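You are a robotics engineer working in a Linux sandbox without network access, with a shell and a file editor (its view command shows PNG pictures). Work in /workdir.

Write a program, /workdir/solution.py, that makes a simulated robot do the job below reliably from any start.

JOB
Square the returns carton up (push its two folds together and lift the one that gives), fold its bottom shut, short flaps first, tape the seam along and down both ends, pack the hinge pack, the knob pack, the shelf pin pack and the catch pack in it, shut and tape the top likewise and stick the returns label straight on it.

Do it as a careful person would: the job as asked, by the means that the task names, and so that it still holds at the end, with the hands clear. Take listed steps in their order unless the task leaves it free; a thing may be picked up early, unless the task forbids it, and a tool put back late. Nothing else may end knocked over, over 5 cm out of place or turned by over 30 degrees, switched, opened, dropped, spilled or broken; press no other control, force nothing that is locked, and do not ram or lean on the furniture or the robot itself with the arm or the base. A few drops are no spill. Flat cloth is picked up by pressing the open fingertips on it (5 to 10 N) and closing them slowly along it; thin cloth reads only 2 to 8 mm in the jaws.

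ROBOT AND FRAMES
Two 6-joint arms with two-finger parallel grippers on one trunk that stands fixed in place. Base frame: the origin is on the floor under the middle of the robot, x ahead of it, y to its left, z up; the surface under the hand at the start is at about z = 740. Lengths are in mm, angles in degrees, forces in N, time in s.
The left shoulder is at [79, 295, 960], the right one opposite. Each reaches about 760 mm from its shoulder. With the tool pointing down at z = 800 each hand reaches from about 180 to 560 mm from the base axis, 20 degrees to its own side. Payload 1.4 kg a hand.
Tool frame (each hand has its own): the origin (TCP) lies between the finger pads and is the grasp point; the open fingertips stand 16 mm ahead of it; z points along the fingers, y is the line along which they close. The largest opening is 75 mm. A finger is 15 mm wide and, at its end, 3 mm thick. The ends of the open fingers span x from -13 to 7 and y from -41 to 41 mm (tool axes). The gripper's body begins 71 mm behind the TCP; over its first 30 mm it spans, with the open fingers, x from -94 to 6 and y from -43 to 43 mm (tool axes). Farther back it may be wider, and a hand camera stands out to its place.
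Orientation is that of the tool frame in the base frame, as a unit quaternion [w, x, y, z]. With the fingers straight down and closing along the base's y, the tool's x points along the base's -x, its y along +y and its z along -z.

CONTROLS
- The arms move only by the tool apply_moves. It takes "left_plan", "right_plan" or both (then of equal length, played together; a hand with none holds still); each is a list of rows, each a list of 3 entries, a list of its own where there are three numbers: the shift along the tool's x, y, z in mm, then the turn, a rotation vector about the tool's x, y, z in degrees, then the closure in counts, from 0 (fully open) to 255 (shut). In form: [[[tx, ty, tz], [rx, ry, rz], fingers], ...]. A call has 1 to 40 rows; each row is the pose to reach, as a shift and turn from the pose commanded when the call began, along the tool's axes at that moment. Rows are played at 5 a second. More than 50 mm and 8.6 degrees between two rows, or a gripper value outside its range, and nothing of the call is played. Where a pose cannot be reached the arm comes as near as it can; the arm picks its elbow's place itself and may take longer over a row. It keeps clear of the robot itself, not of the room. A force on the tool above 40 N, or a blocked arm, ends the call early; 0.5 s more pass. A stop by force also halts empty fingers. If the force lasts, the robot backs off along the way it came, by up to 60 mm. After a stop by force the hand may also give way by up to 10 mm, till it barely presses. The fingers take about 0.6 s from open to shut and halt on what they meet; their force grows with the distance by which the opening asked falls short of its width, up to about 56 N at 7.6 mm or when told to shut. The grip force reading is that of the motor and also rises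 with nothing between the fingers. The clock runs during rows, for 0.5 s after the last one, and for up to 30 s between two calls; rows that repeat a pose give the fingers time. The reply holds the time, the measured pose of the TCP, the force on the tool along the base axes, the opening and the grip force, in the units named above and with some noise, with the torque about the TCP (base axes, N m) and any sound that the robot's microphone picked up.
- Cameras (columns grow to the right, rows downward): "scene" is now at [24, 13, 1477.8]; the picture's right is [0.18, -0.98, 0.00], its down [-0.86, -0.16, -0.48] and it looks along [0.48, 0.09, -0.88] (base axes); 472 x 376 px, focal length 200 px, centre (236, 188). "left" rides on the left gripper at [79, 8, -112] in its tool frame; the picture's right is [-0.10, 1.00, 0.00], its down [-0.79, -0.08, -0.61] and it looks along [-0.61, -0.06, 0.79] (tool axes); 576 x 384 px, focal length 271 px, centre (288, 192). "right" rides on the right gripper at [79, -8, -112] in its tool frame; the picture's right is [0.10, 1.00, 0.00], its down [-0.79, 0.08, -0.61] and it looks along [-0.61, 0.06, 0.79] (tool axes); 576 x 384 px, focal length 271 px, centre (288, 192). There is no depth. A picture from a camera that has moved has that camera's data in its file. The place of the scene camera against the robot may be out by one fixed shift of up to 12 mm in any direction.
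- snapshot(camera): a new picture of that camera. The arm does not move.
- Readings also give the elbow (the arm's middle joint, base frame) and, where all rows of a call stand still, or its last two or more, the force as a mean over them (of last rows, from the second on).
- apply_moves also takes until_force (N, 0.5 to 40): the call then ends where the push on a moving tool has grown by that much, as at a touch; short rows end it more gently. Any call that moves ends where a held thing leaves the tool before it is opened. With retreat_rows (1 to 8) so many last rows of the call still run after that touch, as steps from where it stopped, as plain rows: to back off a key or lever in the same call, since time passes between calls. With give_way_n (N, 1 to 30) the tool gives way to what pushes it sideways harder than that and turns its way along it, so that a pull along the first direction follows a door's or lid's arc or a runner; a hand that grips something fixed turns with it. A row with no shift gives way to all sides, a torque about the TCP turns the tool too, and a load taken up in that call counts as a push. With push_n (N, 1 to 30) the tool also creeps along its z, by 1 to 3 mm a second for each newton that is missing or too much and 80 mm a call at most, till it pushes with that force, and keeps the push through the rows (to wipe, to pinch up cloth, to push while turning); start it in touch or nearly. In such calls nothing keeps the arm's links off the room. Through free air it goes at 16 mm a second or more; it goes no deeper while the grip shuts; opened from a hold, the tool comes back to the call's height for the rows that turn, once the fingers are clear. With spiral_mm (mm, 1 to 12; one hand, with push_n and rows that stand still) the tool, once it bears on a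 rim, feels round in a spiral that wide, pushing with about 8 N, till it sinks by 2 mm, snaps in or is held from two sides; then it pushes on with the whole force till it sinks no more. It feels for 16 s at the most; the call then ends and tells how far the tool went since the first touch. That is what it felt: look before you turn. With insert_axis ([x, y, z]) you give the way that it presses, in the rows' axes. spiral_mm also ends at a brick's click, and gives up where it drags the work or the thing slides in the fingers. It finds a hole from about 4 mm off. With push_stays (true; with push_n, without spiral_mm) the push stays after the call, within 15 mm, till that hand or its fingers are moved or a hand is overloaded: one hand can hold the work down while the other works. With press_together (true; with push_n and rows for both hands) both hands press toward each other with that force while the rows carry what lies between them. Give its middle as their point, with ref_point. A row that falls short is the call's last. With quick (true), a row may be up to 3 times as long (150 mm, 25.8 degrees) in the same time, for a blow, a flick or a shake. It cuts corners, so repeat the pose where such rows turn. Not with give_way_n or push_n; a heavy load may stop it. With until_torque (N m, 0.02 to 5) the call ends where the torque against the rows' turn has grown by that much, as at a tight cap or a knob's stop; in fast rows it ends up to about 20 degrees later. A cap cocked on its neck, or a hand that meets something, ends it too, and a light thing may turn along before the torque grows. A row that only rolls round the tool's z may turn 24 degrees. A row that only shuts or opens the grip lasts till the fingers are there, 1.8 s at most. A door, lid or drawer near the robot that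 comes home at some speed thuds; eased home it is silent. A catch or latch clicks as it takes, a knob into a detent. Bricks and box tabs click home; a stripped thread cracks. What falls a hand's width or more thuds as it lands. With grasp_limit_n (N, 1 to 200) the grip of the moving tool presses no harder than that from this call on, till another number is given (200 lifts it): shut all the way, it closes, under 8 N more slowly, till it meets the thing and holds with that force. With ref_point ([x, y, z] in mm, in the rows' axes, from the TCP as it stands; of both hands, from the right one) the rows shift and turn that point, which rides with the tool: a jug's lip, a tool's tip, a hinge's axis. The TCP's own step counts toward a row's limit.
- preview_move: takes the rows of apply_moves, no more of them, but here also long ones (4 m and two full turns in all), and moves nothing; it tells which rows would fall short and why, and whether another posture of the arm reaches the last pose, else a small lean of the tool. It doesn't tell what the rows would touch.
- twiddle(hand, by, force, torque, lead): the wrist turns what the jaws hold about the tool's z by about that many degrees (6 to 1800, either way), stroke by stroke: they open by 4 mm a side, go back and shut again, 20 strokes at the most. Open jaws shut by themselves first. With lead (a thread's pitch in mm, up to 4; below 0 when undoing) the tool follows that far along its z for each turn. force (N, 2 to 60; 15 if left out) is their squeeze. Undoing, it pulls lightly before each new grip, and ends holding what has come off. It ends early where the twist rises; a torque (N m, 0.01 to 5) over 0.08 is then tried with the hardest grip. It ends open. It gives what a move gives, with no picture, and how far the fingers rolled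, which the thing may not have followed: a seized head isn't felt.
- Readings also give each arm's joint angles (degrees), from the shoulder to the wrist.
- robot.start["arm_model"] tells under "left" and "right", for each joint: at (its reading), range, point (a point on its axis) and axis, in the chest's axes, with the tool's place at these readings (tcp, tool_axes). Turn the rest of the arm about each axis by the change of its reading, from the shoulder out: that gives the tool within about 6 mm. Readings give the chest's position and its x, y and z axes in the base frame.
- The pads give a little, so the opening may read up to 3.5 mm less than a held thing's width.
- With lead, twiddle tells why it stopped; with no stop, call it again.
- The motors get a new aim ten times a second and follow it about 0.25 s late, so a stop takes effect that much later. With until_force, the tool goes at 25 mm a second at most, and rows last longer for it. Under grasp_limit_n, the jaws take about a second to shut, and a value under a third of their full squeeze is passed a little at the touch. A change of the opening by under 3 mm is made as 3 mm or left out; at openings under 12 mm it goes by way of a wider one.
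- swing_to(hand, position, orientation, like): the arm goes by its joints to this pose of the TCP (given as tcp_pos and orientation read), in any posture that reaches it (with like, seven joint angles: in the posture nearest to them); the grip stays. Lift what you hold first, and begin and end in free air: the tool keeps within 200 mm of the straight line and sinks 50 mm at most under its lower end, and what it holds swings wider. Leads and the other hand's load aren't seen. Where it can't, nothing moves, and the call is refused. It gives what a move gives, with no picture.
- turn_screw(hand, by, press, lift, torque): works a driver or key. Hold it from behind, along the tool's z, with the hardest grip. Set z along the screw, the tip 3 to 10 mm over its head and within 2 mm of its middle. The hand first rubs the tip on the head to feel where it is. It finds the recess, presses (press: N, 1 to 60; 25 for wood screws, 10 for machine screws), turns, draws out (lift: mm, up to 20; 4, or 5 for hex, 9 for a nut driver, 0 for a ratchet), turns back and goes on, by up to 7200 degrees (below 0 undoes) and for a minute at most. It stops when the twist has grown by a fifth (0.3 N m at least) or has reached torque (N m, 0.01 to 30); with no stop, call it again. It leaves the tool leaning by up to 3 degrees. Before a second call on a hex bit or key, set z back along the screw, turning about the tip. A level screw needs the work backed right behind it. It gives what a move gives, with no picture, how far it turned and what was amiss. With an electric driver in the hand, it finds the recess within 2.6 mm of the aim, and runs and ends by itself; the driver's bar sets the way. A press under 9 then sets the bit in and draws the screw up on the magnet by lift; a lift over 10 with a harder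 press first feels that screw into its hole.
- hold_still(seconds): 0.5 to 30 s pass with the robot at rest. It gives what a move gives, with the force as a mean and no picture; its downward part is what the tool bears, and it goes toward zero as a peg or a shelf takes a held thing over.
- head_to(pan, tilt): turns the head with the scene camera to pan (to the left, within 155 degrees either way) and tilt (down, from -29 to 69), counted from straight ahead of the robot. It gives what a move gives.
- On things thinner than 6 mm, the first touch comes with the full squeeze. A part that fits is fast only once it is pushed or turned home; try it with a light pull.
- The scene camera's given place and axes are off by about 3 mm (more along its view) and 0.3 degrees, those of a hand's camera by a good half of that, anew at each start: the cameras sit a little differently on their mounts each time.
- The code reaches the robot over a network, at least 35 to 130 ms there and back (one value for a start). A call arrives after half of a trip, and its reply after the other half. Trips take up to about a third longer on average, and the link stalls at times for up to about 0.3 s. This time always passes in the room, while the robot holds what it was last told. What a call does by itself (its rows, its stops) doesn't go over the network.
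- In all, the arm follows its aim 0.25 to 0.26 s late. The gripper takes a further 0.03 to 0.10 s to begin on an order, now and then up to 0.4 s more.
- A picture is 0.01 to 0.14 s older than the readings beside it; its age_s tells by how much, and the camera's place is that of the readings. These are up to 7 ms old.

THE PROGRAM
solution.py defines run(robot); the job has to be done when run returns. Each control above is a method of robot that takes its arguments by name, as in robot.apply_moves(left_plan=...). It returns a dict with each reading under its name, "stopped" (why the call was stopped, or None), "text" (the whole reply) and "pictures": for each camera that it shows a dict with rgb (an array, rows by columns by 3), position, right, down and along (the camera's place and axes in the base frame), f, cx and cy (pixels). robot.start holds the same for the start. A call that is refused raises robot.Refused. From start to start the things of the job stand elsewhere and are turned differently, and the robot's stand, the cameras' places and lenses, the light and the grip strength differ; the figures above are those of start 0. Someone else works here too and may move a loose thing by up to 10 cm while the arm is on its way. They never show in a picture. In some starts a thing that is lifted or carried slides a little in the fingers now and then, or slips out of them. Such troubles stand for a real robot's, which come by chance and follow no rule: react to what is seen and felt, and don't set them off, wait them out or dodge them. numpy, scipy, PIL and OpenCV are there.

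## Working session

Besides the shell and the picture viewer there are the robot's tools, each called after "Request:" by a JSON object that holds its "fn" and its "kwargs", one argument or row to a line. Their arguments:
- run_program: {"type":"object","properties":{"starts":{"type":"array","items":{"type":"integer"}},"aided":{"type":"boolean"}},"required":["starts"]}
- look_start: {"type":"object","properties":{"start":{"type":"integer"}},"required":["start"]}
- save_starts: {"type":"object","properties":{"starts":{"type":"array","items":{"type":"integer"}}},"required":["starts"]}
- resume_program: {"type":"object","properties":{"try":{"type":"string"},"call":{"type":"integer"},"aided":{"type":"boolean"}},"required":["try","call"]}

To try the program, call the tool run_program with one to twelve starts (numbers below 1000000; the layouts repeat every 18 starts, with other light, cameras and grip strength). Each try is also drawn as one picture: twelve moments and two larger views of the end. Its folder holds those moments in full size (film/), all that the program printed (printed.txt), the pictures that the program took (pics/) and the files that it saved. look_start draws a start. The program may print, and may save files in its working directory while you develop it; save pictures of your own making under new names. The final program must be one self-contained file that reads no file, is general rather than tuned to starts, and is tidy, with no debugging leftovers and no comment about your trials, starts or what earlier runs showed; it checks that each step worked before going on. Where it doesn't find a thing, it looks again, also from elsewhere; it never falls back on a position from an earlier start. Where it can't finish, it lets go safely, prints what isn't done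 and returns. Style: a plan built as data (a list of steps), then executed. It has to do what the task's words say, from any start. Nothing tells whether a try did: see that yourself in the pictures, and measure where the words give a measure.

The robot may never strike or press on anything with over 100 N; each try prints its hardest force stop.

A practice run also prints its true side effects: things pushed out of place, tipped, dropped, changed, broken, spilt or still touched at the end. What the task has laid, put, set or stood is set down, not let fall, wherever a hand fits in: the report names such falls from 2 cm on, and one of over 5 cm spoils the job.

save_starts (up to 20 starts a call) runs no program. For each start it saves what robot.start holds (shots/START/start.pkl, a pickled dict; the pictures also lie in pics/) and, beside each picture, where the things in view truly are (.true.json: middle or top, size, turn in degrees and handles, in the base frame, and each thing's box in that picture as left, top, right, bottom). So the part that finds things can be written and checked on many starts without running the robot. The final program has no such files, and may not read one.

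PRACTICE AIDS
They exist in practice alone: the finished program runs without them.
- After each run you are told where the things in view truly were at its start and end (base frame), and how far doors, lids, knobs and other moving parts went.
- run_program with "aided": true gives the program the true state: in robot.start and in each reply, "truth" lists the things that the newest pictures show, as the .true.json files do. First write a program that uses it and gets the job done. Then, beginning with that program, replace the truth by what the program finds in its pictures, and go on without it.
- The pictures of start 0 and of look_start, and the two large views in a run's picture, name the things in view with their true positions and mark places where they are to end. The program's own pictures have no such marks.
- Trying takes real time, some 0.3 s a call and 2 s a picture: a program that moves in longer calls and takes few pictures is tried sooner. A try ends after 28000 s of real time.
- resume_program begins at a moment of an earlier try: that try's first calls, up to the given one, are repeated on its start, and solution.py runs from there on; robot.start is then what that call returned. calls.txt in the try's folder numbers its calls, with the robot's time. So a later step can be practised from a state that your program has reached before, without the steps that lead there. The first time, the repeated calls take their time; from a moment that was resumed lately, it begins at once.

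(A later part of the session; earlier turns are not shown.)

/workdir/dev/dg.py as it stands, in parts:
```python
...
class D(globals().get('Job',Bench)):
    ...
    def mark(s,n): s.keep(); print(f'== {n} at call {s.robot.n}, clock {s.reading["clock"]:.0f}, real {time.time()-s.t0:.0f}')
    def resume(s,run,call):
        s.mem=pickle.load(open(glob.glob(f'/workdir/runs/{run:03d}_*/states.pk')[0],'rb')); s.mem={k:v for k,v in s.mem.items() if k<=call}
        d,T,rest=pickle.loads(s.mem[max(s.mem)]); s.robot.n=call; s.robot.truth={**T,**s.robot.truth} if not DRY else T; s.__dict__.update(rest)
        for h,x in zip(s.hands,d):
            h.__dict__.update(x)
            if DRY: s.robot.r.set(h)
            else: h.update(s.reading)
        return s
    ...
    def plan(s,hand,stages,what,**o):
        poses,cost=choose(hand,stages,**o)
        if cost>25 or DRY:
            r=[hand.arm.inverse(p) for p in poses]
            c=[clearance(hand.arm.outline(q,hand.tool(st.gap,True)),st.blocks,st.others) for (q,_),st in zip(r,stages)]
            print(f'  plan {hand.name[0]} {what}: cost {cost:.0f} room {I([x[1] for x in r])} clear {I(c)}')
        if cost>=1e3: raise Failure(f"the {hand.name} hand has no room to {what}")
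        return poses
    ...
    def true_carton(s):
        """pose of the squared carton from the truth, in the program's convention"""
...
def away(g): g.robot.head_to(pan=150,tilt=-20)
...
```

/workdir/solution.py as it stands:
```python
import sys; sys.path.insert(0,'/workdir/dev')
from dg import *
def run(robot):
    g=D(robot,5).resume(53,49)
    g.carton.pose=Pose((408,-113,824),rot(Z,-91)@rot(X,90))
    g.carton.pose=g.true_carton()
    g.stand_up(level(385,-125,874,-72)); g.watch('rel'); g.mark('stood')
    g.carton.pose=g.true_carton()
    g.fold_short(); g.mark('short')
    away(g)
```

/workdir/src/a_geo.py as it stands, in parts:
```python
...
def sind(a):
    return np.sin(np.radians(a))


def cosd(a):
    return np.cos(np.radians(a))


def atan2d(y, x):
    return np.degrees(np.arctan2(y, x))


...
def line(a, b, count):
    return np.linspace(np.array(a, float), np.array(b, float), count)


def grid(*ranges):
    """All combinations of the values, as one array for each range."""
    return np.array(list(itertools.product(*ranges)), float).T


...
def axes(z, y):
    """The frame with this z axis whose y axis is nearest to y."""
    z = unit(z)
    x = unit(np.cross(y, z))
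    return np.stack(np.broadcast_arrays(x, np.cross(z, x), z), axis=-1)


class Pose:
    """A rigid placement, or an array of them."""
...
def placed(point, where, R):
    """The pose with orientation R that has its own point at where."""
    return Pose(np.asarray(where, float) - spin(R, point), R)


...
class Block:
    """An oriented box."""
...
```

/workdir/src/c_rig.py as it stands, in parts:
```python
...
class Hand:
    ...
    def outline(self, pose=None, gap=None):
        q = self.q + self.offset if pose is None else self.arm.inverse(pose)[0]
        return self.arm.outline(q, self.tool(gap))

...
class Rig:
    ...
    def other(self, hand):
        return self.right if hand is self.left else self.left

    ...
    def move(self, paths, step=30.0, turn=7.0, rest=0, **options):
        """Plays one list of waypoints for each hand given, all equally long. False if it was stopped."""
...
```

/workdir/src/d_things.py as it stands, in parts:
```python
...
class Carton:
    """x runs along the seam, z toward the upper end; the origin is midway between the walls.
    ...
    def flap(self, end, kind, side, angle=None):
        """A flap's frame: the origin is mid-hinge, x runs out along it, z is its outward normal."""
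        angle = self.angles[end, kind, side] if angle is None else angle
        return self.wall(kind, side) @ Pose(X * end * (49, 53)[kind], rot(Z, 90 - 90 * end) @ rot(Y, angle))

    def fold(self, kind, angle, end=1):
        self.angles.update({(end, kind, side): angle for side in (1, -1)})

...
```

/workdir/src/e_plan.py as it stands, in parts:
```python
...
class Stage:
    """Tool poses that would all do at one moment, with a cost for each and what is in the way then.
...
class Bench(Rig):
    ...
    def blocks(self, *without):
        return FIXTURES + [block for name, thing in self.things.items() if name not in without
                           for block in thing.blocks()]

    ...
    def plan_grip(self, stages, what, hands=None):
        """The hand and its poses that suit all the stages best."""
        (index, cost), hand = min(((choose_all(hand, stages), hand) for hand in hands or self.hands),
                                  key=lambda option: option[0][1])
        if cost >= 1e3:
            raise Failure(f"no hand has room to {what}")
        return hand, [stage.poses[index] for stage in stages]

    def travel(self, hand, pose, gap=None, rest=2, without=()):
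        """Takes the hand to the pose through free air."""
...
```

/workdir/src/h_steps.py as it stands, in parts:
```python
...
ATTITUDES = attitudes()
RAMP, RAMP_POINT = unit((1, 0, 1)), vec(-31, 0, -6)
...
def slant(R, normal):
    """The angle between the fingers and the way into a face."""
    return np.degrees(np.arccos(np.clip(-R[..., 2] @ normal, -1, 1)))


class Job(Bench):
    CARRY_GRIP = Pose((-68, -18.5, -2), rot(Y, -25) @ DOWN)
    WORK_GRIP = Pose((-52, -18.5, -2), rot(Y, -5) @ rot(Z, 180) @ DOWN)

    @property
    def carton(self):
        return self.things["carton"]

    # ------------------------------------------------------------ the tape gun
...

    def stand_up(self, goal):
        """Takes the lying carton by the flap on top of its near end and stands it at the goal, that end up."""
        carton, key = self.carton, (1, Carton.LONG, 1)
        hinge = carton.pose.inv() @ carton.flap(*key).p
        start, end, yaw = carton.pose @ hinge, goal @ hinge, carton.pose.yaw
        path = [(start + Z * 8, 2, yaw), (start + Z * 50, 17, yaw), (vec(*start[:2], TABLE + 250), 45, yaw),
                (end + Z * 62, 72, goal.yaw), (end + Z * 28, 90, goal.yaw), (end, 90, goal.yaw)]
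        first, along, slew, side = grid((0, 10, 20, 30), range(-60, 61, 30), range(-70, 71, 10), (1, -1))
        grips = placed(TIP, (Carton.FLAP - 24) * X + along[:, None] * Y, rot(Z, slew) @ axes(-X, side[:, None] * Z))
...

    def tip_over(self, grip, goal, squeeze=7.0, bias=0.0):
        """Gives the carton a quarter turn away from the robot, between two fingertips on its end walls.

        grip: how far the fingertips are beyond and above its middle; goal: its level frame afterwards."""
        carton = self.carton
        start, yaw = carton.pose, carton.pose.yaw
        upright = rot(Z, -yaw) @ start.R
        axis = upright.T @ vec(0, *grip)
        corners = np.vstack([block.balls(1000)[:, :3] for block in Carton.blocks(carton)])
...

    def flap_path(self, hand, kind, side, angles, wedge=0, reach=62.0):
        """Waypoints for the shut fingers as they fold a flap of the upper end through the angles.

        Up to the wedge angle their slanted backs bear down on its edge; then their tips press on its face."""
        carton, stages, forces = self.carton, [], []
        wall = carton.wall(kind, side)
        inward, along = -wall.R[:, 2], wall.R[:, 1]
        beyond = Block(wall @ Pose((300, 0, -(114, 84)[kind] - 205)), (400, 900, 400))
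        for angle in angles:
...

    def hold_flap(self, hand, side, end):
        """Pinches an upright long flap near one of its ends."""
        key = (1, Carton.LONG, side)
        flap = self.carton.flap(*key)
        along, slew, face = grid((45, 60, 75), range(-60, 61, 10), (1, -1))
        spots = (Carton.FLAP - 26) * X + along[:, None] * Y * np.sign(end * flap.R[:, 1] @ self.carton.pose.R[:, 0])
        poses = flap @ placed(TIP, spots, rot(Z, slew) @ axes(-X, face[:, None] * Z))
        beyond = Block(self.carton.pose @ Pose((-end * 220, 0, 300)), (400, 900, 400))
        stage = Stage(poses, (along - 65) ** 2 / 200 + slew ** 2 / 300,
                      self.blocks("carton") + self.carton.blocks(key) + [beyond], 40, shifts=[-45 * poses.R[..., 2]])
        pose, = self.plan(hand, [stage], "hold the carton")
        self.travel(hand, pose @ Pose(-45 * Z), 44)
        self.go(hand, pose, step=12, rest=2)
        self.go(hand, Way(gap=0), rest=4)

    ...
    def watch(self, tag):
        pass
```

Request:
{"fn": "resume_program", "kwargs": {
  "try": "053_start5",
  "call": 49,
  "aided": true
}}

```text
start 5: the program crashed; ended at 145 s after 28 calls; force stops 0; side effects: returns back bottom is still touched; returns front bottom is still touched; returns front top is still touched; picture: runs/055_start5/film.png
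truly, at the start (base frame, mm): returns carton middle [393.0, -97.0, 742.0], turned -90.0 degrees; hinge pack middle [292.0, 218.0, 760.0], turned 31.0 degrees; returns carton inside top [346.0, -97.0, 823.0], turned -90.0 degrees; knob pack middle [344.0, 339.0, 759.0], turned 170.0 degrees; shelf pin pack middle [500.0, 291.0, 755.0], turned 85.0 degrees; catch pack middle [422.0, 123.0, 757.0], turned 173.0 degrees; returns label middle [558.0, 144.0, 815.0], turned -94.0 degrees; returns carton left bottom flap middle [304.0, -67.0, 748.0], turned to 0.0 degrees (shut 90.0, open 0.0); returns carton front bottom flap middle [300.0, -97.0, 742.0], turned to 0.0 degrees (shut 90.0, open 0.0); returns carton left wall middle [394.0, -67.0, 748.0], turned to 2.0 degrees (shut 90.0, open 0.0); returns carton back bottom flap middle [299.0, -257.0, 751.0], turned to 0.0 degrees (shut 90.0, open 0.0); returns carton back wall middle [393.0, -257.0, 751.0], turned to 178.0 degrees (shut 90.0, open 0.0); returns carton left top flap middle [483.0, -67.0, 748.0], turned to 0.0 degrees (shut 90.0, open 0.0); returns carton front top flap middle [487.0, -97.0, 742.0], turned to 0.0 degrees (shut 90.0, open 0.0); returns carton back top flap middle [487.0, -257.0, 751.0], turned to 0.0 degrees (shut 90.0, open 0.0); label feeder middle [583.0, 142.0, 777.0], turned -94.0 degrees
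truly, at the end (base frame, mm): returns carton middle [368.0, -147.0, 1190.0], turned -106.0 degrees; hinge pack middle [292.0, 218.0, 760.0], turned 31.0 degrees; returns carton inside top [319.0, -81.0, 1143.0], turned -106.0 degrees; knob pack middle [344.0, 339.0, 759.0], turned 170.0 degrees; shelf pin pack middle [500.0, 291.0, 755.0], turned 85.0 degrees; catch pack middle [422.0, 123.0, 757.0], turned 173.0 degrees; returns label middle [558.0, 144.0, 815.0], turned -94.0 degrees; returns carton back bottom flap middle [296.0, -125.0, 1017.0], turned to -3.0 degrees (shut 90.0, open 0.0); returns carton right bottom flap middle [335.0, -187.0, 994.0], turned to -3.9 degrees (shut 90.0, open 0.0); returns carton front bottom flap middle [411.0, -91.0, 1128.0], turned to 1.5 degrees (shut 90.0, open 0.0); returns carton right wall middle [291.0, -238.0, 1054.0], turned to 38.4 degrees (shut 90.0, open 0.0); returns carton left bottom flap middle [373.0, -36.0, 1156.0], turned to -1.3 degrees (shut 90.0, open 0.0); returns carton back wall middle [255.0, -181.0, 1079.0], turned to 141.6 degrees (shut 90.0, open 0.0); returns carton left wall middle [331.0, -90.0, 1215.0], turned to 38.4 degrees (shut 90.0, open 0.0); returns carton right top flap middle [249.0, -291.0, 1113.0], turned to -0.0 degrees (shut 90.0, open 0.0); returns carton front top flap middle [323.0, -201.0, 1251.0], turned to 2.4 degrees (shut 90.0, open 0.0)
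truly, parts that move: returns carton left bottom flap turns from 90 (shut) to 0 (open) degrees: 0 at the start, -1.5 to 0 on the way, -1.3 at the end; returns carton front bottom flap turns from 90 (shut) to 0 (open) degrees: 0 at the start, 0 to 3.2 on the way, 1.5 at the end; returns carton left wall turns from 90 (shut) to 0 (open) degrees: 2 at the start, 2 to 98.3 on the way, 38.4 at the end; returns carton back bottom flap turns from 90 (shut) to 0 (open) degrees: 0 at the start, -24.2 to 21.5 on the way, -3 at the end; returns carton back wall turns from 90 (shut) to 0 (open) degrees: 178 at the start, 81.7 to 178 on the way, 141.6 at the end; returns carton left top flap turns from 90 (shut) to 0 (open) degrees: 0 at the start, -0.6 to 1.3 on the way, -0.6 at the end; returns carton front top flap turns from 90 (shut) to 0 (open) degrees: 0 at the start, 0 to 2.4 on the way, 2.4 at the end; returns carton back top flap turns from 90 (shut) to 0 (open) degrees: 0 at the start, 0 to 0 on the way, 0 at the end
Traceback (most recent call last):
  File "solution.py", line 9, in run
    g.fold_short(); g.mark('short')
    ~~~~~~~~~~~~^^
  File "/workdir/src/h_steps.py", line 243, in fold_short
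    self.stroke(Carton.SHORT, (0, 20, 40, 60, 80, 100, 118, 136), 80, reach=56)
    ~~~~~~~~~~~^^^^^^^^^^^^^^^^^^^^^^^^^^^^^^^^^^^^^^^^^^^^^^^^^^^^^^^^^^^^^^^^
  File "/workdir/src/h_steps.py", line 226, in stroke
    paths = {hand: self.flap_path(hand, kind, side, angles, **options)
                   ~~~~~~~~~~~~~~^^^^^^^^^^^^^^^^^^^^^^^^^^^^^^^^^^^^^
  File "/workdir/src/h_steps.py", line 221, in flap_path
    poses = self.plan(hand, stages, "fold the flaps")
  File "/workdir/dev/dg.py", line 62, in plan
    if cost>=1e3: raise Failure(f"the {hand.name} hand has no room to {what}")
                  ^^^^^^^^^^^^^^^^^^^^^^^^^^^^^^^^^^^^^^^^^^^^^^^^^^^^^^^^^^^^
a_geo.Failure: the right hand has no room to fold the flaps
```

```bash
cd /workdir; ./lg
```

```text
/workdir/runs/055_start5
  grip l stand the carton up: cost 56 room 30 28 34 42 64 52 45 54 54 clear 9 4 40 38 36 29 29 27 28 z0 4 -9 -3 y0 5 -0 8 q 63 20 143 -58 88 -62 .. 33 22 88 17 56 -20
  grip r stand the carton up: cost 1414 room -2 -7 1 7 0 10 -36 -2 -26 clear 5 10 40 40 40 40 18 40 40 z0 8 5 -3 y0 4 -0 9 q 46 5 177 -72 105 107 .. 14 58 14 112 60 86
   ## 54 pinched mid 394 -111 835 yaw -91 z -99 1 13 dz -1 lw 84.5 F 0 -0 -2 | 0 1 -1 bb=-21
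   ## 56 up mid 387 -119 892 yaw -71 z -11 -5 99 dz -3 lw 84.3 F -2 2 -2 | 0 -0 -0 bb=-10
   ## 58 down mid 377 -119 874 yaw -72 z 0 0 100 dz 0 lw 80.2 F 3 -1 5 | 1 -0 0 
   ## 61 rel mid 377 -119 874 yaw -72 z 0 0 100 dz 0 lw 80.2 F 3 -1 1 | 1 -0 -0 bb=-6
== stood at call 61, clock 118, real 31
  plan l fold the flaps: cost 59 room 16 23 17 3 4 clear 25 9 10 7 10
   ## 67 0 mid 310 -182 1032 yaw -107 z -54 -76 36 dz -208 lw 71.1 F -6 8 -4 | 2 -5 3 bb=-8
   ## 69 22 mid 313 -175 1016 yaw -109 z -29 -92 25 dz -217 lw 36.8 F -7 10 -8 | 3 -8 5 bb=8 rb=-4
    TEXT 70 ['the right forearm leant on something, up to 11 N'] 
   ## 71 44 mid 314 -191 996 yaw -74 z -13 -96 25 dz -216 lw 30.4 F 2 6 -10 | 3 -1 3 bb=14 rb=-10
    TEXT 72 ['the right forearm leant on something, up to 15 N'] 
   ## 73 66 mid 314 -192 994 yaw -61 z -6 -91 42 dz -196 lw 26.6 F 4 11 -8 | -1 -4 2 bb=21 rb=-17
   ## 75 held mid 314 -192 994 yaw -61 z -6 -91 42 dz -196 lw 26.5 F 4 11 -8 | -1 -4 2 bb=21 rb=-17
    TEXT 76 ['the right forearm leant on something, up to 12 N'] 
   ## 77 off mid 311 -163 1135 yaw -105 z -47 -59 66 dz -162 lw 38.4 F -1 -1 -3 | 2 -0 -2 
== wedge at call 77, clock 144, real 81
  plan l fold the flaps: cost 52 room 19 16 19 19 19 18 19 20 clear 37 16 16 16 15 9 5 4
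  plan r fold the flaps: cost 7943 room -81 -42 -17 3 17 21 25 14 clear -24 -71 -101 -112 -144 -141 -151 -148
```

```bash
cd /workdir; python3 - <<'E'
s=open('src/h_steps.py').read()
i=s.index('    def stand_up('); j=s.index('    def tip_over(')
s=s[:i]+'''    def stand_up(self, goal, drag=0.0):
        """Takes the lying carton by the flap on top of its near end and stands it at the goal, that end up.

        Dragging it along its seam as it lands takes out what it leans."""
        carton, key = self.carton, (1, Carton.LONG, 1)
        hinge = carton.pose.inv() @ carton.flap(*key).p
        start, end, yaw = carton.pose @ hinge, goal @ hinge, carton.pose.yaw
        early = end + goal.R[:, 0] * drag
        first, along, slew, side = grid((0, 10, 20, 30), range(-60, 61, 30), range(-70, 71, 10), (1, -1))
        path = [(start + Z * 8, 2, yaw, -first), (start + Z * 50, 17, yaw, -0.7 * first),
                (vec(*start[:2], TABLE + 250), 45, yaw, -0.4 * first - 3), (early + Z * 62, 72, goal.yaw, -6),
                (early + Z * 34, 85, goal.yaw, -6), (early + Z * 2, 90, goal.yaw, 15), (end + Z * 2, 90, goal.yaw, 15),
                (end, 90, goal.yaw, 0)]
        grips = placed(TIP, (Carton.FLAP - 24) * X + along[:, None] * Y, rot(Z, slew) @ axes(-X, side[:, None] * Z))
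        stages = []
        for point, angle, turn, bend in path:
            twin = carton.at(placed(hinge, point, rot(Z, turn) @ rot(X, 90 - angle)))
            stages.append(Stage(twin.flap(*key, bend) @ grips, 0, self.blocks("carton") + twin.blocks(key)))
        before = carton.pose.R[:, 2] * 40
        level_with = stages[0].poses + Z * (start[2] - stages[0].poses.p[:, 2:])
        stages.insert(0, Stage(level_with, first ** 2 / 60 + along ** 2 / 300 + slew ** 2 / 600, self.blocks(), 54,
                               shifts=[before]))
        stages.append(Stage(stages[-1].poses + Z * 60, 0, self.blocks("carton") + twin.blocks(), 40))
        hand, poses = self.plan_grip(stages, "stand the carton up")
        self.travel(hand, poses[0] + before, 54)
        self.go(hand, poses[0], step=12, rest=2)
        self.go(hand, Way(gap=24), Way(poses[1], 0), step=6, rest=4)
        self.watch("pinched")
        hand.weight = 1.9
        self.go(hand, *poses[2:6], step=14, turn=5, rest=3)
        self.watch("up")
        hand.weight = 0.0
        for pose in poses[6:9]:
            self.go(hand, pose, step=6, turn=4, rest=2)
            self.watch("down")
        self.go(hand, Way(gap=40), rest=4)
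        self.go(hand, poses[9], step=15, rest=1)
        carton.pose = goal

'''+s[j:]
open('src/h_steps.py','w').write(s)
E
sed -i 's/level(385,-125,874,-72))/level(385,-125,874,-72),26)/' solution.py
./dr 2>&1 | head -12
```

```text
  grip l stand the carton up: cost 55 room 30 28 34 42 65 45 40 59 66 56 43 clear 9 4 40 38 36 29 29 23 23 26 40 z0 4 -9 -3 y0 5 -0 8 q 63 20 143 -58 88 -62 .. 37 28 72 26 60 -19
  grip r stand the carton up: cost 1292 room -2 -7 1 7 1 7 -14 27 29 3 -26 clear 5 10 40 40 40 40 40 39 39 40 40 z0 8 5 -3 y0 4 -0 9 q 46 5 177 -72 104 106 .. 17 55 14 111 60 89
== stood at call 58, clock 23, real 3
  plan l fold the flaps: cost 66 room 20 15 16 7 16 clear 31 13 9 10 3
  plan r fold the flaps: cost 20 room 14 18 25 19 27 clear 29 11 10 7 8
== wedge at call 66, clock 43, real 5
  plan l fold the flaps: cost 28 room 46 48 60 54 42 46 49 40 clear 37 16 16 16 15 13 16 10
  plan r fold the flaps: cost 29 room 18 23 29 33 34 38 42 56 clear 37 16 16 16 15 13 13 8
== short at call 77, clock 64, real 9
```

Request:
{"fn": "resume_program", "kwargs": {
  "try": "053_start5",
  "call": 49,
  "aided": true
}}

```text
start 5: the program ran to its end; ended at 184 s after 52 calls; force stops 0; side effects: none; picture: runs/056_start5/film.png
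truly, at the start (base frame, mm): returns carton middle [393.0, -97.0, 742.0], turned -90.0 degrees; hinge pack middle [292.0, 218.0, 760.0], turned 31.0 degrees; returns carton inside top [346.0, -97.0, 823.0], turned -90.0 degrees; knob pack middle [344.0, 339.0, 759.0], turned 170.0 degrees; shelf pin pack middle [500.0, 291.0, 755.0], turned 85.0 degrees; catch pack middle [422.0, 123.0, 757.0], turned 173.0 degrees; returns label middle [558.0, 144.0, 815.0], turned -94.0 degrees; returns carton left bottom flap middle [304.0, -67.0, 748.0], turned to 0.0 degrees (shut 90.0, open 0.0); returns carton front bottom flap middle [300.0, -97.0, 742.0], turned to 0.0 degrees (shut 90.0, open 0.0); returns carton left wall middle [394.0, -67.0, 748.0], turned to 2.0 degrees (shut 90.0, open 0.0); returns carton back bottom flap middle [299.0, -257.0, 751.0], turned to 0.0 degrees (shut 90.0, open 0.0); returns carton back wall middle [393.0, -257.0, 751.0], turned to 178.0 degrees (shut 90.0, open 0.0); returns carton left top flap middle [483.0, -67.0, 748.0], turned to 0.0 degrees (shut 90.0, open 0.0); returns carton front top flap middle [487.0, -97.0, 742.0], turned to 0.0 degrees (shut 90.0, open 0.0); returns carton back top flap middle [487.0, -257.0, 751.0], turned to 0.0 degrees (shut 90.0, open 0.0); label feeder middle [583.0, 142.0, 777.0], turned -94.0 degrees
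truly, at the end (base frame, mm): returns carton middle [309.0, -146.0, 874.0], turned -71.0 degrees; returns carton inside top [386.0, -118.0, 921.0], turned -71.0 degrees; returns carton right bottom flap middle [411.0, -187.0, 931.0], turned to 79.3 degrees (shut 90.0, open 0.0); returns carton left bottom flap middle [362.0, -52.0, 929.0], turned to 81.4 degrees (shut 90.0, open 0.0); returns carton front bottom flap middle [308.0, -146.0, 968.0], turned to -1.5 degrees (shut 90.0, open 0.0); returns carton right wall middle [424.0, -225.0, 874.0], turned to 88.9 degrees (shut 90.0, open 0.0); returns carton left wall middle [350.0, -14.0, 874.0], turned to 88.9 degrees (shut 90.0, open 0.0); returns carton back bottom flap middle [466.0, -93.0, 968.0], turned to -1.8 degrees (shut 90.0, open 0.0); returns carton back wall middle [464.0, -94.0, 874.0], turned to 91.1 degrees (shut 90.0, open 0.0); returns carton back top flap middle [464.0, -94.0, 780.0], turned to 0.8 degrees (shut 90.0, open 0.0); carton leaflet middle [745.0, -219.0, 873.0], turned -85.0 degrees
truly, parts that move: returns carton left bottom flap turns from 90 (shut) to 0 (open) degrees: 0 at the start, 0 to 139.8 on the way, 81.4 at the end; returns carton front bottom flap turns from 90 (shut) to 0 (open) degrees: 0 at the start, -2.6 to 0.4 on the way, -1.5 at the end; returns carton left wall turns from 90 (shut) to 0 (open) degrees: 2 at the start, 2 to 89.1 on the way, 88.9 at the end; returns carton back bottom flap turns from 90 (shut) to 0 (open) degrees: 0 at the start, -21.2 to 14.1 on the way, -1.8 at the end; returns carton back wall turns from 90 (shut) to 0 (open) degrees: 178 at the start, 90.9 to 178 on the way, 91.1 at the end; returns carton left top flap turns from 90 (shut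) to 0 (open) degrees: 0 at the start, 0 to 1.3 on the way, 1.3 at the end; returns carton front top flap turns from 90 (shut) to 0 (open) degrees: 0 at the start, -0.5 to 0 on the way, -0.5 at the end; returns carton back top flap turns from 90 (shut) to 0 (open) degrees: 0 at the start, 0 to 0.8 on the way, 0.8 at the end
```

```bash
cd /workdir; ./lg
```

```text
/workdir/runs/056_start5
  grip l stand the carton up: cost 56 room 30 28 34 42 64 45 40 59 66 56 43 clear 9 4 40 38 36 29 29 23 23 26 40 z0 4 -9 -3 y0 5 -0 8 q 63 20 143 -58 88 -62 .. 37 28 72 26 60 -19
  grip r stand the carton up: cost 1292 room -2 -7 1 7 0 7 -14 27 29 3 -26 clear 5 10 40 40 40 40 40 39 39 40 40 z0 8 5 -3 y0 4 -0 9 q 46 5 177 -72 105 107 .. 17 55 14 111 60 89
   ## 54 pinched mid 394 -111 835 yaw -91 z -99 1 13 dz -0 lw 83.8 F -0 0 -1 | 0 -0 -1 bb=-21
   ## 56 up mid 401 -143 898 yaw -72 z -18 -6 98 dz -0 lw 83.8 F -4 3 -3 | 0 0 -0 bb=-10
   ## 58 down mid 383 -142 874 yaw -72 z 0 0 100 dz 0 lw 79.7 F 4 -2 5 | 0 -0 -1 bb=14
   ## 60 down mid 380 -131 874 yaw -71 z 0 0 100 dz 0 lw 87.6 F 4 -3 2 | 0 -1 -0 bb=14
   ## 62 down mid 385 -126 875 yaw -71 z -1 0 100 dz 1 lw 88.2 F -3 2 -0 | 0 0 0 
   ## 65 rel mid 386 -126 874 yaw -71 z 0 0 100 dz 0 lw 88.2 F -1 1 -1 | 1 0 0 
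== stood at call 65, clock 124, real 37
  plan l fold the flaps: cost 68 room 19 15 16 7 16 clear 31 13 9 10 3
   ## 70 0 mid 386 -126 874 yaw -71 z 0 0 100 dz 0 lw 88.2 F -3 2 0 | 3 -3 -1 
   ## 72 22 mid 388 -125 874 yaw -71 z 0 0 100 dz 0 lw 87.5 F -0 3 3 | -1 -2 2 lb=16 rb=17
   ## 74 44 mid 387 -125 874 yaw -71 z 0 0 100 dz 0 lw 87.5 F -1 1 5 | -3 2 5 lb=38 rb=40
   ## 76 66 mid 387 -125 874 yaw -71 z 0 0 100 dz 0 lw 87.5 F -2 2 2 | 2 -0 3 lb=61 rb=62
   ## 78 held mid 387 -125 874 yaw -71 z 0 0 100 dz 0 lw 87.5 F -2 2 2 | 2 -0 3 lb=61 rb=62
   ## 80 off mid 390 -124 874 yaw -71 z 0 0 100 dz 0 lw 87.8 F -1 -1 -1 | 1 -0 -2 lb=33 rb=34
== wedge at call 80, clock 149, real 64
  plan l fold the flaps: cost 28 room 46 48 60 54 42 46 49 40 clear 37 16 16 16 15 13 16 10
  plan r fold the flaps: cost 25 room 18 16 23 15 19 20 24 28 clear 37 16 16 16 16 16 14 11
   ## 84 20 mid 390 -124 874 yaw -71 z 0 0 100 dz 0 lw 87.8 F -3 2 -0 | -0 0 -2 lb=33 rb=34
   ## 86 40 mid 387 -120 874 yaw -71 z 0 0 100 dz 0 lw 86.6 F -3 2 1 | 3 -5 1 lb=41 rb=45
   ## 88 60 mid 391 -119 874 yaw -70 z 0 0 100 dz 0 lw 85.8 F -2 3 4 | -2 -1 4 lb=59 rb=60
   ## 90 80 mid 390 -120 874 yaw -71 z 0 0 100 dz 0 lw 87.3 F -3 3 4 | 2 -2 6 lb=78 rb=78
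   ## 92 100 mid 391 -120 874 yaw -71 z 0 0 100 dz 0 lw 87.6 F 0 -0 5 | -0 -1 5 lb=97 rb=98
   ## 94 118 mid 390 -120 874 yaw -70 z 0 0 100 dz 0 lw 87.6 F 1 -3 3 | -1 0 2 lb=123 rb=115
   ## 96 136 mid 385 -120 874 yaw -70 z 0 0 100 dz 0 lw 89.1 F -2 -0 1 | 2 2 2 lb=139 rb=135
   ## 98 held mid 385 -120 874 yaw -70 z 0 0 100 dz 0 lw 89.1 F -2 -0 1 | 2 2 2 lb=140 rb=136
   ## 100 off mid 387 -119 874 yaw -71 z 0 0 100 dz 0 lw 88.9 F -0 2 -1 | -0 0 -2 lb=81 rb=79
== short at call 100, clock 181, real 101
```

```bash
cd /workdir; python3 - <<'E'
s=open('src/h_steps.py').read()
i=s.index('    def flap_path('); j=s.index('    def hold_flap(')
s=s[:i]+'''    def flap_path(self, hand, kind, side, angles, contact, beside=None):
        """Waypoints for the shut fingers as they fold a flap of the upper end through the angles."""
        carton, stages, forces = self.carton, [], []
        beyond = Block(carton.pose @ Pose((-hand.arm.side * (205, 250)[kind], 0, 300)), (400, 900, 400))
        for k, angle in enumerate(angles):
            twin = carton.at(carton.pose)
            twin.fold(kind, max(angle, carton.angles[1, kind, side]))
            poses, cost, force = contact(twin.flap(1, kind, side, angle), angle)
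            others = beside and self.other(hand).outline(beside[k].pose, 0)
            stages.append(Stage(poses, cost, self.blocks("carton") + twin.blocks() + [beyond] * (not beside), 0, others))
            forces.append(force * (k > 1))
        return [Way(pose, 0, force, TIP) for pose, force in zip(self.plan(hand, stages, "fold the flaps"), forces)]

    def stroke(self, kind, angles, back, contact):
        """Both hands push a pair of flaps through the angles, come back to one of them, and lift off."""
        side = (-1, 1)[kind]
        first = self.flap_path(self.left, kind, side, angles, contact)
        paths = {self.left: first, self.right: self.flap_path(self.right, kind, -side, angles, contact, first)}
        for hand, path in paths.items():
            self.travel(hand, path[0].pose, 0, rest=0)
        for k in range(1, len(angles)):
            self.move({hand: path[k:k + 1] for hand, path in paths.items()}, step=10, rest=1)
            self.watch(angles[k])
        k = angles.index(back)
        self.move({hand: [Way(way.pose, at=TIP) for way in path[:k - 1:-1]] + [path[k].pose + Z * 35]
                   for hand, path in paths.items()}, step=10)
        self.watch("off")

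    def fold_short(self):
        self.stroke(Carton.SHORT, (-20, 0, 22, 44, 66), 22, wedge)
        self.carton.fold(Carton.SHORT, 33)
        self.stroke(Carton.SHORT, (12, 33, 55, 80, 100, 120, 142), 80, press)
        self.carton.fold(Carton.SHORT, 84)

    def fold_long(self):
        self.stroke(Carton.LONG, (-18, 0, 22, 45, 68, 91), 45, press)
        self.carton.fold(Carton.LONG, 50)

'''+s[j:]
i=s.index('class Job(')
s=s[:i]+'''FINGER_EDGES = np.vstack([line((a, y * 3, 16), (b, y * 14, -20), 13) for a, b in ((-8, -45), (7, 9)) for y in (1, -1)])


def press(flap, angle, reach=58.0):
    """Poses, their costs and the force with which shut fingers push on a flap's face, or hook over its edge."""
    points = (FINGER_EDGES - TIP) @ np.swapaxes(flap.R.T @ ATTITUDES, -1, -2)
    over = points[..., 0] < Carton.FLAP - reach
    depth = -np.where(over, points[..., 2], 0).min(axis=1)
    good = (depth < 28) & (slant(ATTITUDES, flap.R[:, 2]) < 115)
    R, depth = ATTITUDES[good], depth[good]
    poses = placed(TIP, flap @ (vec(reach, 0, 2) + depth[:, None] * Z), R)
    force = -flap.R[:, 2] * np.interp(angle, (0, 40), (100, 320)) / reach
    return poses, slant(R, flap.R[:, 2]) ** 2 / 400, force


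def wedge(flap, angle):
    """The same for the slanted backs of the fingers bearing down on its edge, which pins the carton to the table."""
    inward = flap.R[:, 0] * sind(angle) - flap.R[:, 2] * cosd(angle)
    ramp, best = ATTITUDES @ RAMP, min(22, 72 - angle)
    slope = atan2d(ramp[:, 2], ramp @ inward)
    good = (np.abs(slope - best) < 10) & (ramp @ inward > 0.6)
    R, ramp, slope = ATTITUDES[good], ramp[good], slope[good, None]
    normal = Z * cosd(slope) - inward * sind(slope)
    edge = flap @ (X * Carton.FLAP) + Z * Carton.FLAP * (1 - cosd(min(angle, 0)))
    lift = 9 * np.abs((R[..., 1] * normal).sum(-1, keepdims=True)) + 1
    cost = (slope[:, 0] - best) ** 2 / 20 + 20 * (ramp @ flap.R[:, 1]) ** 2 + 20 * R[:, 2, 1] ** 2
    return placed(RAMP_POINT, edge + normal * lift, R), cost, inward * 1.6 - Z * 3.5


'''+s[i:]
open('src/h_steps.py','w').write(s)
E
cat > solution.py <<'E'
import sys; sys.path.insert(0,'/workdir/dev')
from dg import *
def run(robot):
    g=D(robot,5).resume(56,100)
    g.carton.pose=g.true_carton(); g.carton.fold(0,80)
    for h in g.hands: g.go(h,h.aim.pose+Z*70)
    g.fold_long(); g.mark('long')
    away(g)
E
./dr 2>&1 | head -12
```

```text
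  !! room right -2.2
  plan l fold the flaps: cost 13 room 15 19 26 28 21 24 clear 31 15 16 16 16 15
  plan r fold the flaps: cost 6 room 20 22 24 33 42 39 clear 35 16 16 16 16 16
  !! room right 0.9
== long at call 110, clock 23, real 4
```

```bash
cd /workdir; ls; ls src dev; wc -l src/*.py dev/*.py; cat solution.py; cat dr lg
```

```text
dev
dr
lg
pics
runs
shots
solution.py
src
start0
v
dev:
__pycache__
ba.py
ba1.py
ba2.py
base0.py
core.py
dbg.py
dg.py
dry.py
f.py
fitfk.py
fitk.py
gunm.py
lay.py
lib1.py
m.py
orth18.py
outl.py
park.py
shape.py
srch1.py
srch2.py
srch3.py
srch4.py
srch5.py
st.py
state
tips.py
why.py

src:
__pycache__
a_geo.py
b_arm.py
c_rig.py
d_things.py
e_plan.py
h_steps.py
   170 src/a_geo.py
   104 src/b_arm.py
   137 src/c_rig.py
    75 src/d_things.py
   164 src/e_plan.py
   289 src/h_steps.py
    82 dev/ba.py
    58 dev/ba1.py
    40 dev/ba2.py
    48 dev/base0.py
   304 dev/core.py
    68 dev/dbg.py
   117 dev/dg.py
    17 dev/dry.py
    17 dev/f.py
    29 dev/fitfk.py
    33 dev/fitk.py
    15 dev/gunm.py
    26 dev/lay.py
    81 dev/lib1.py
    14 dev/m.py
    12 dev/orth18.py
    32 dev/outl.py
    19 dev/park.py
    78 dev/shape.py
    23 dev/srch1.py
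    20 dev/srch2.py
    33 dev/srch3.py
    16 dev/srch4.py
    15 dev/srch5.py
    73 dev/st.py
    10 dev/tips.py
    11 dev/why.py
  2230 total
import sys; sys.path.insert(0,'/workdir/dev')
from dg import *
def run(robot):
    g=D(robot,5).resume(56,100)
    g.carton.pose=g.true_carton(); g.carton.fold(0,80)
    for h in g.hands: g.go(h,h.aim.pose+Z*70)
    g.fold_long(); g.mark('long')
    away(g)
#!/usr/bin/env python3
# dry run of solution.py: perfect tracking; prints reach warnings
import os,sys,pickle,tempfile
os.environ['DRY']='1'; sys.path[:0]=['/workdir/dev','/workdir']
from dg import *
import lay
class Dry:
    class Refused(Exception): pass
    def __init__(s,n=5):
        s.start=pickle.load(open(f'/workdir/shots/{n}/start.pkl','rb')); s.start['truth']=list(lay.load(n).values()); s.r=dict(s.start); s.r['text']=''; s.r['stopped']=None; s.r['truth']=None
        s.cmd={h:Arm(h).forward(np.delete(np.array(s.r[h+'_joint angles']),2)) for h in HANDS}
    def set(s,h): s.r[h.name+'_joint angles']=list(np.insert(h.q,2,0)); s.r[h.name+'_finger_gap']=h.gap; s.cmd[h.name]=h.sent
    def apply_moves(s,**kw):
        for h in HANDS:
            if h+'_plan' in kw:
                p,r,c=kw[h+'_plan'][-1]; s.cmd[h]=s.cmd[h]@Pose(p,from_rotvec(r)); n=len(kw[h+'_plan'])
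                s.r[h+'_joint angles']=list(np.insert(Arm(h).inverse(s.cmd[h])[0],2,0)); s.r[h+'_finger_gap']=round(75*(1-c/255),1)
        s.r['clock']+=n/5+.6
        return dict(s.r)
    def hold_still(s,**kw): return dict(s.r)
    head_to=snapshot=hold_still
if __name__=='__main__':
    import solution
    os.chdir(tempfile.mkdtemp()); solution.run(Dry(int(sys.argv[1]) if len(sys.argv)>1 else 5))
#!/bin/bash
d=$(ls -d /workdir/runs/* | tail -${1:-1} | head -1); echo $d; cat $d/log.txt | cut -c1-${2:-190}
```

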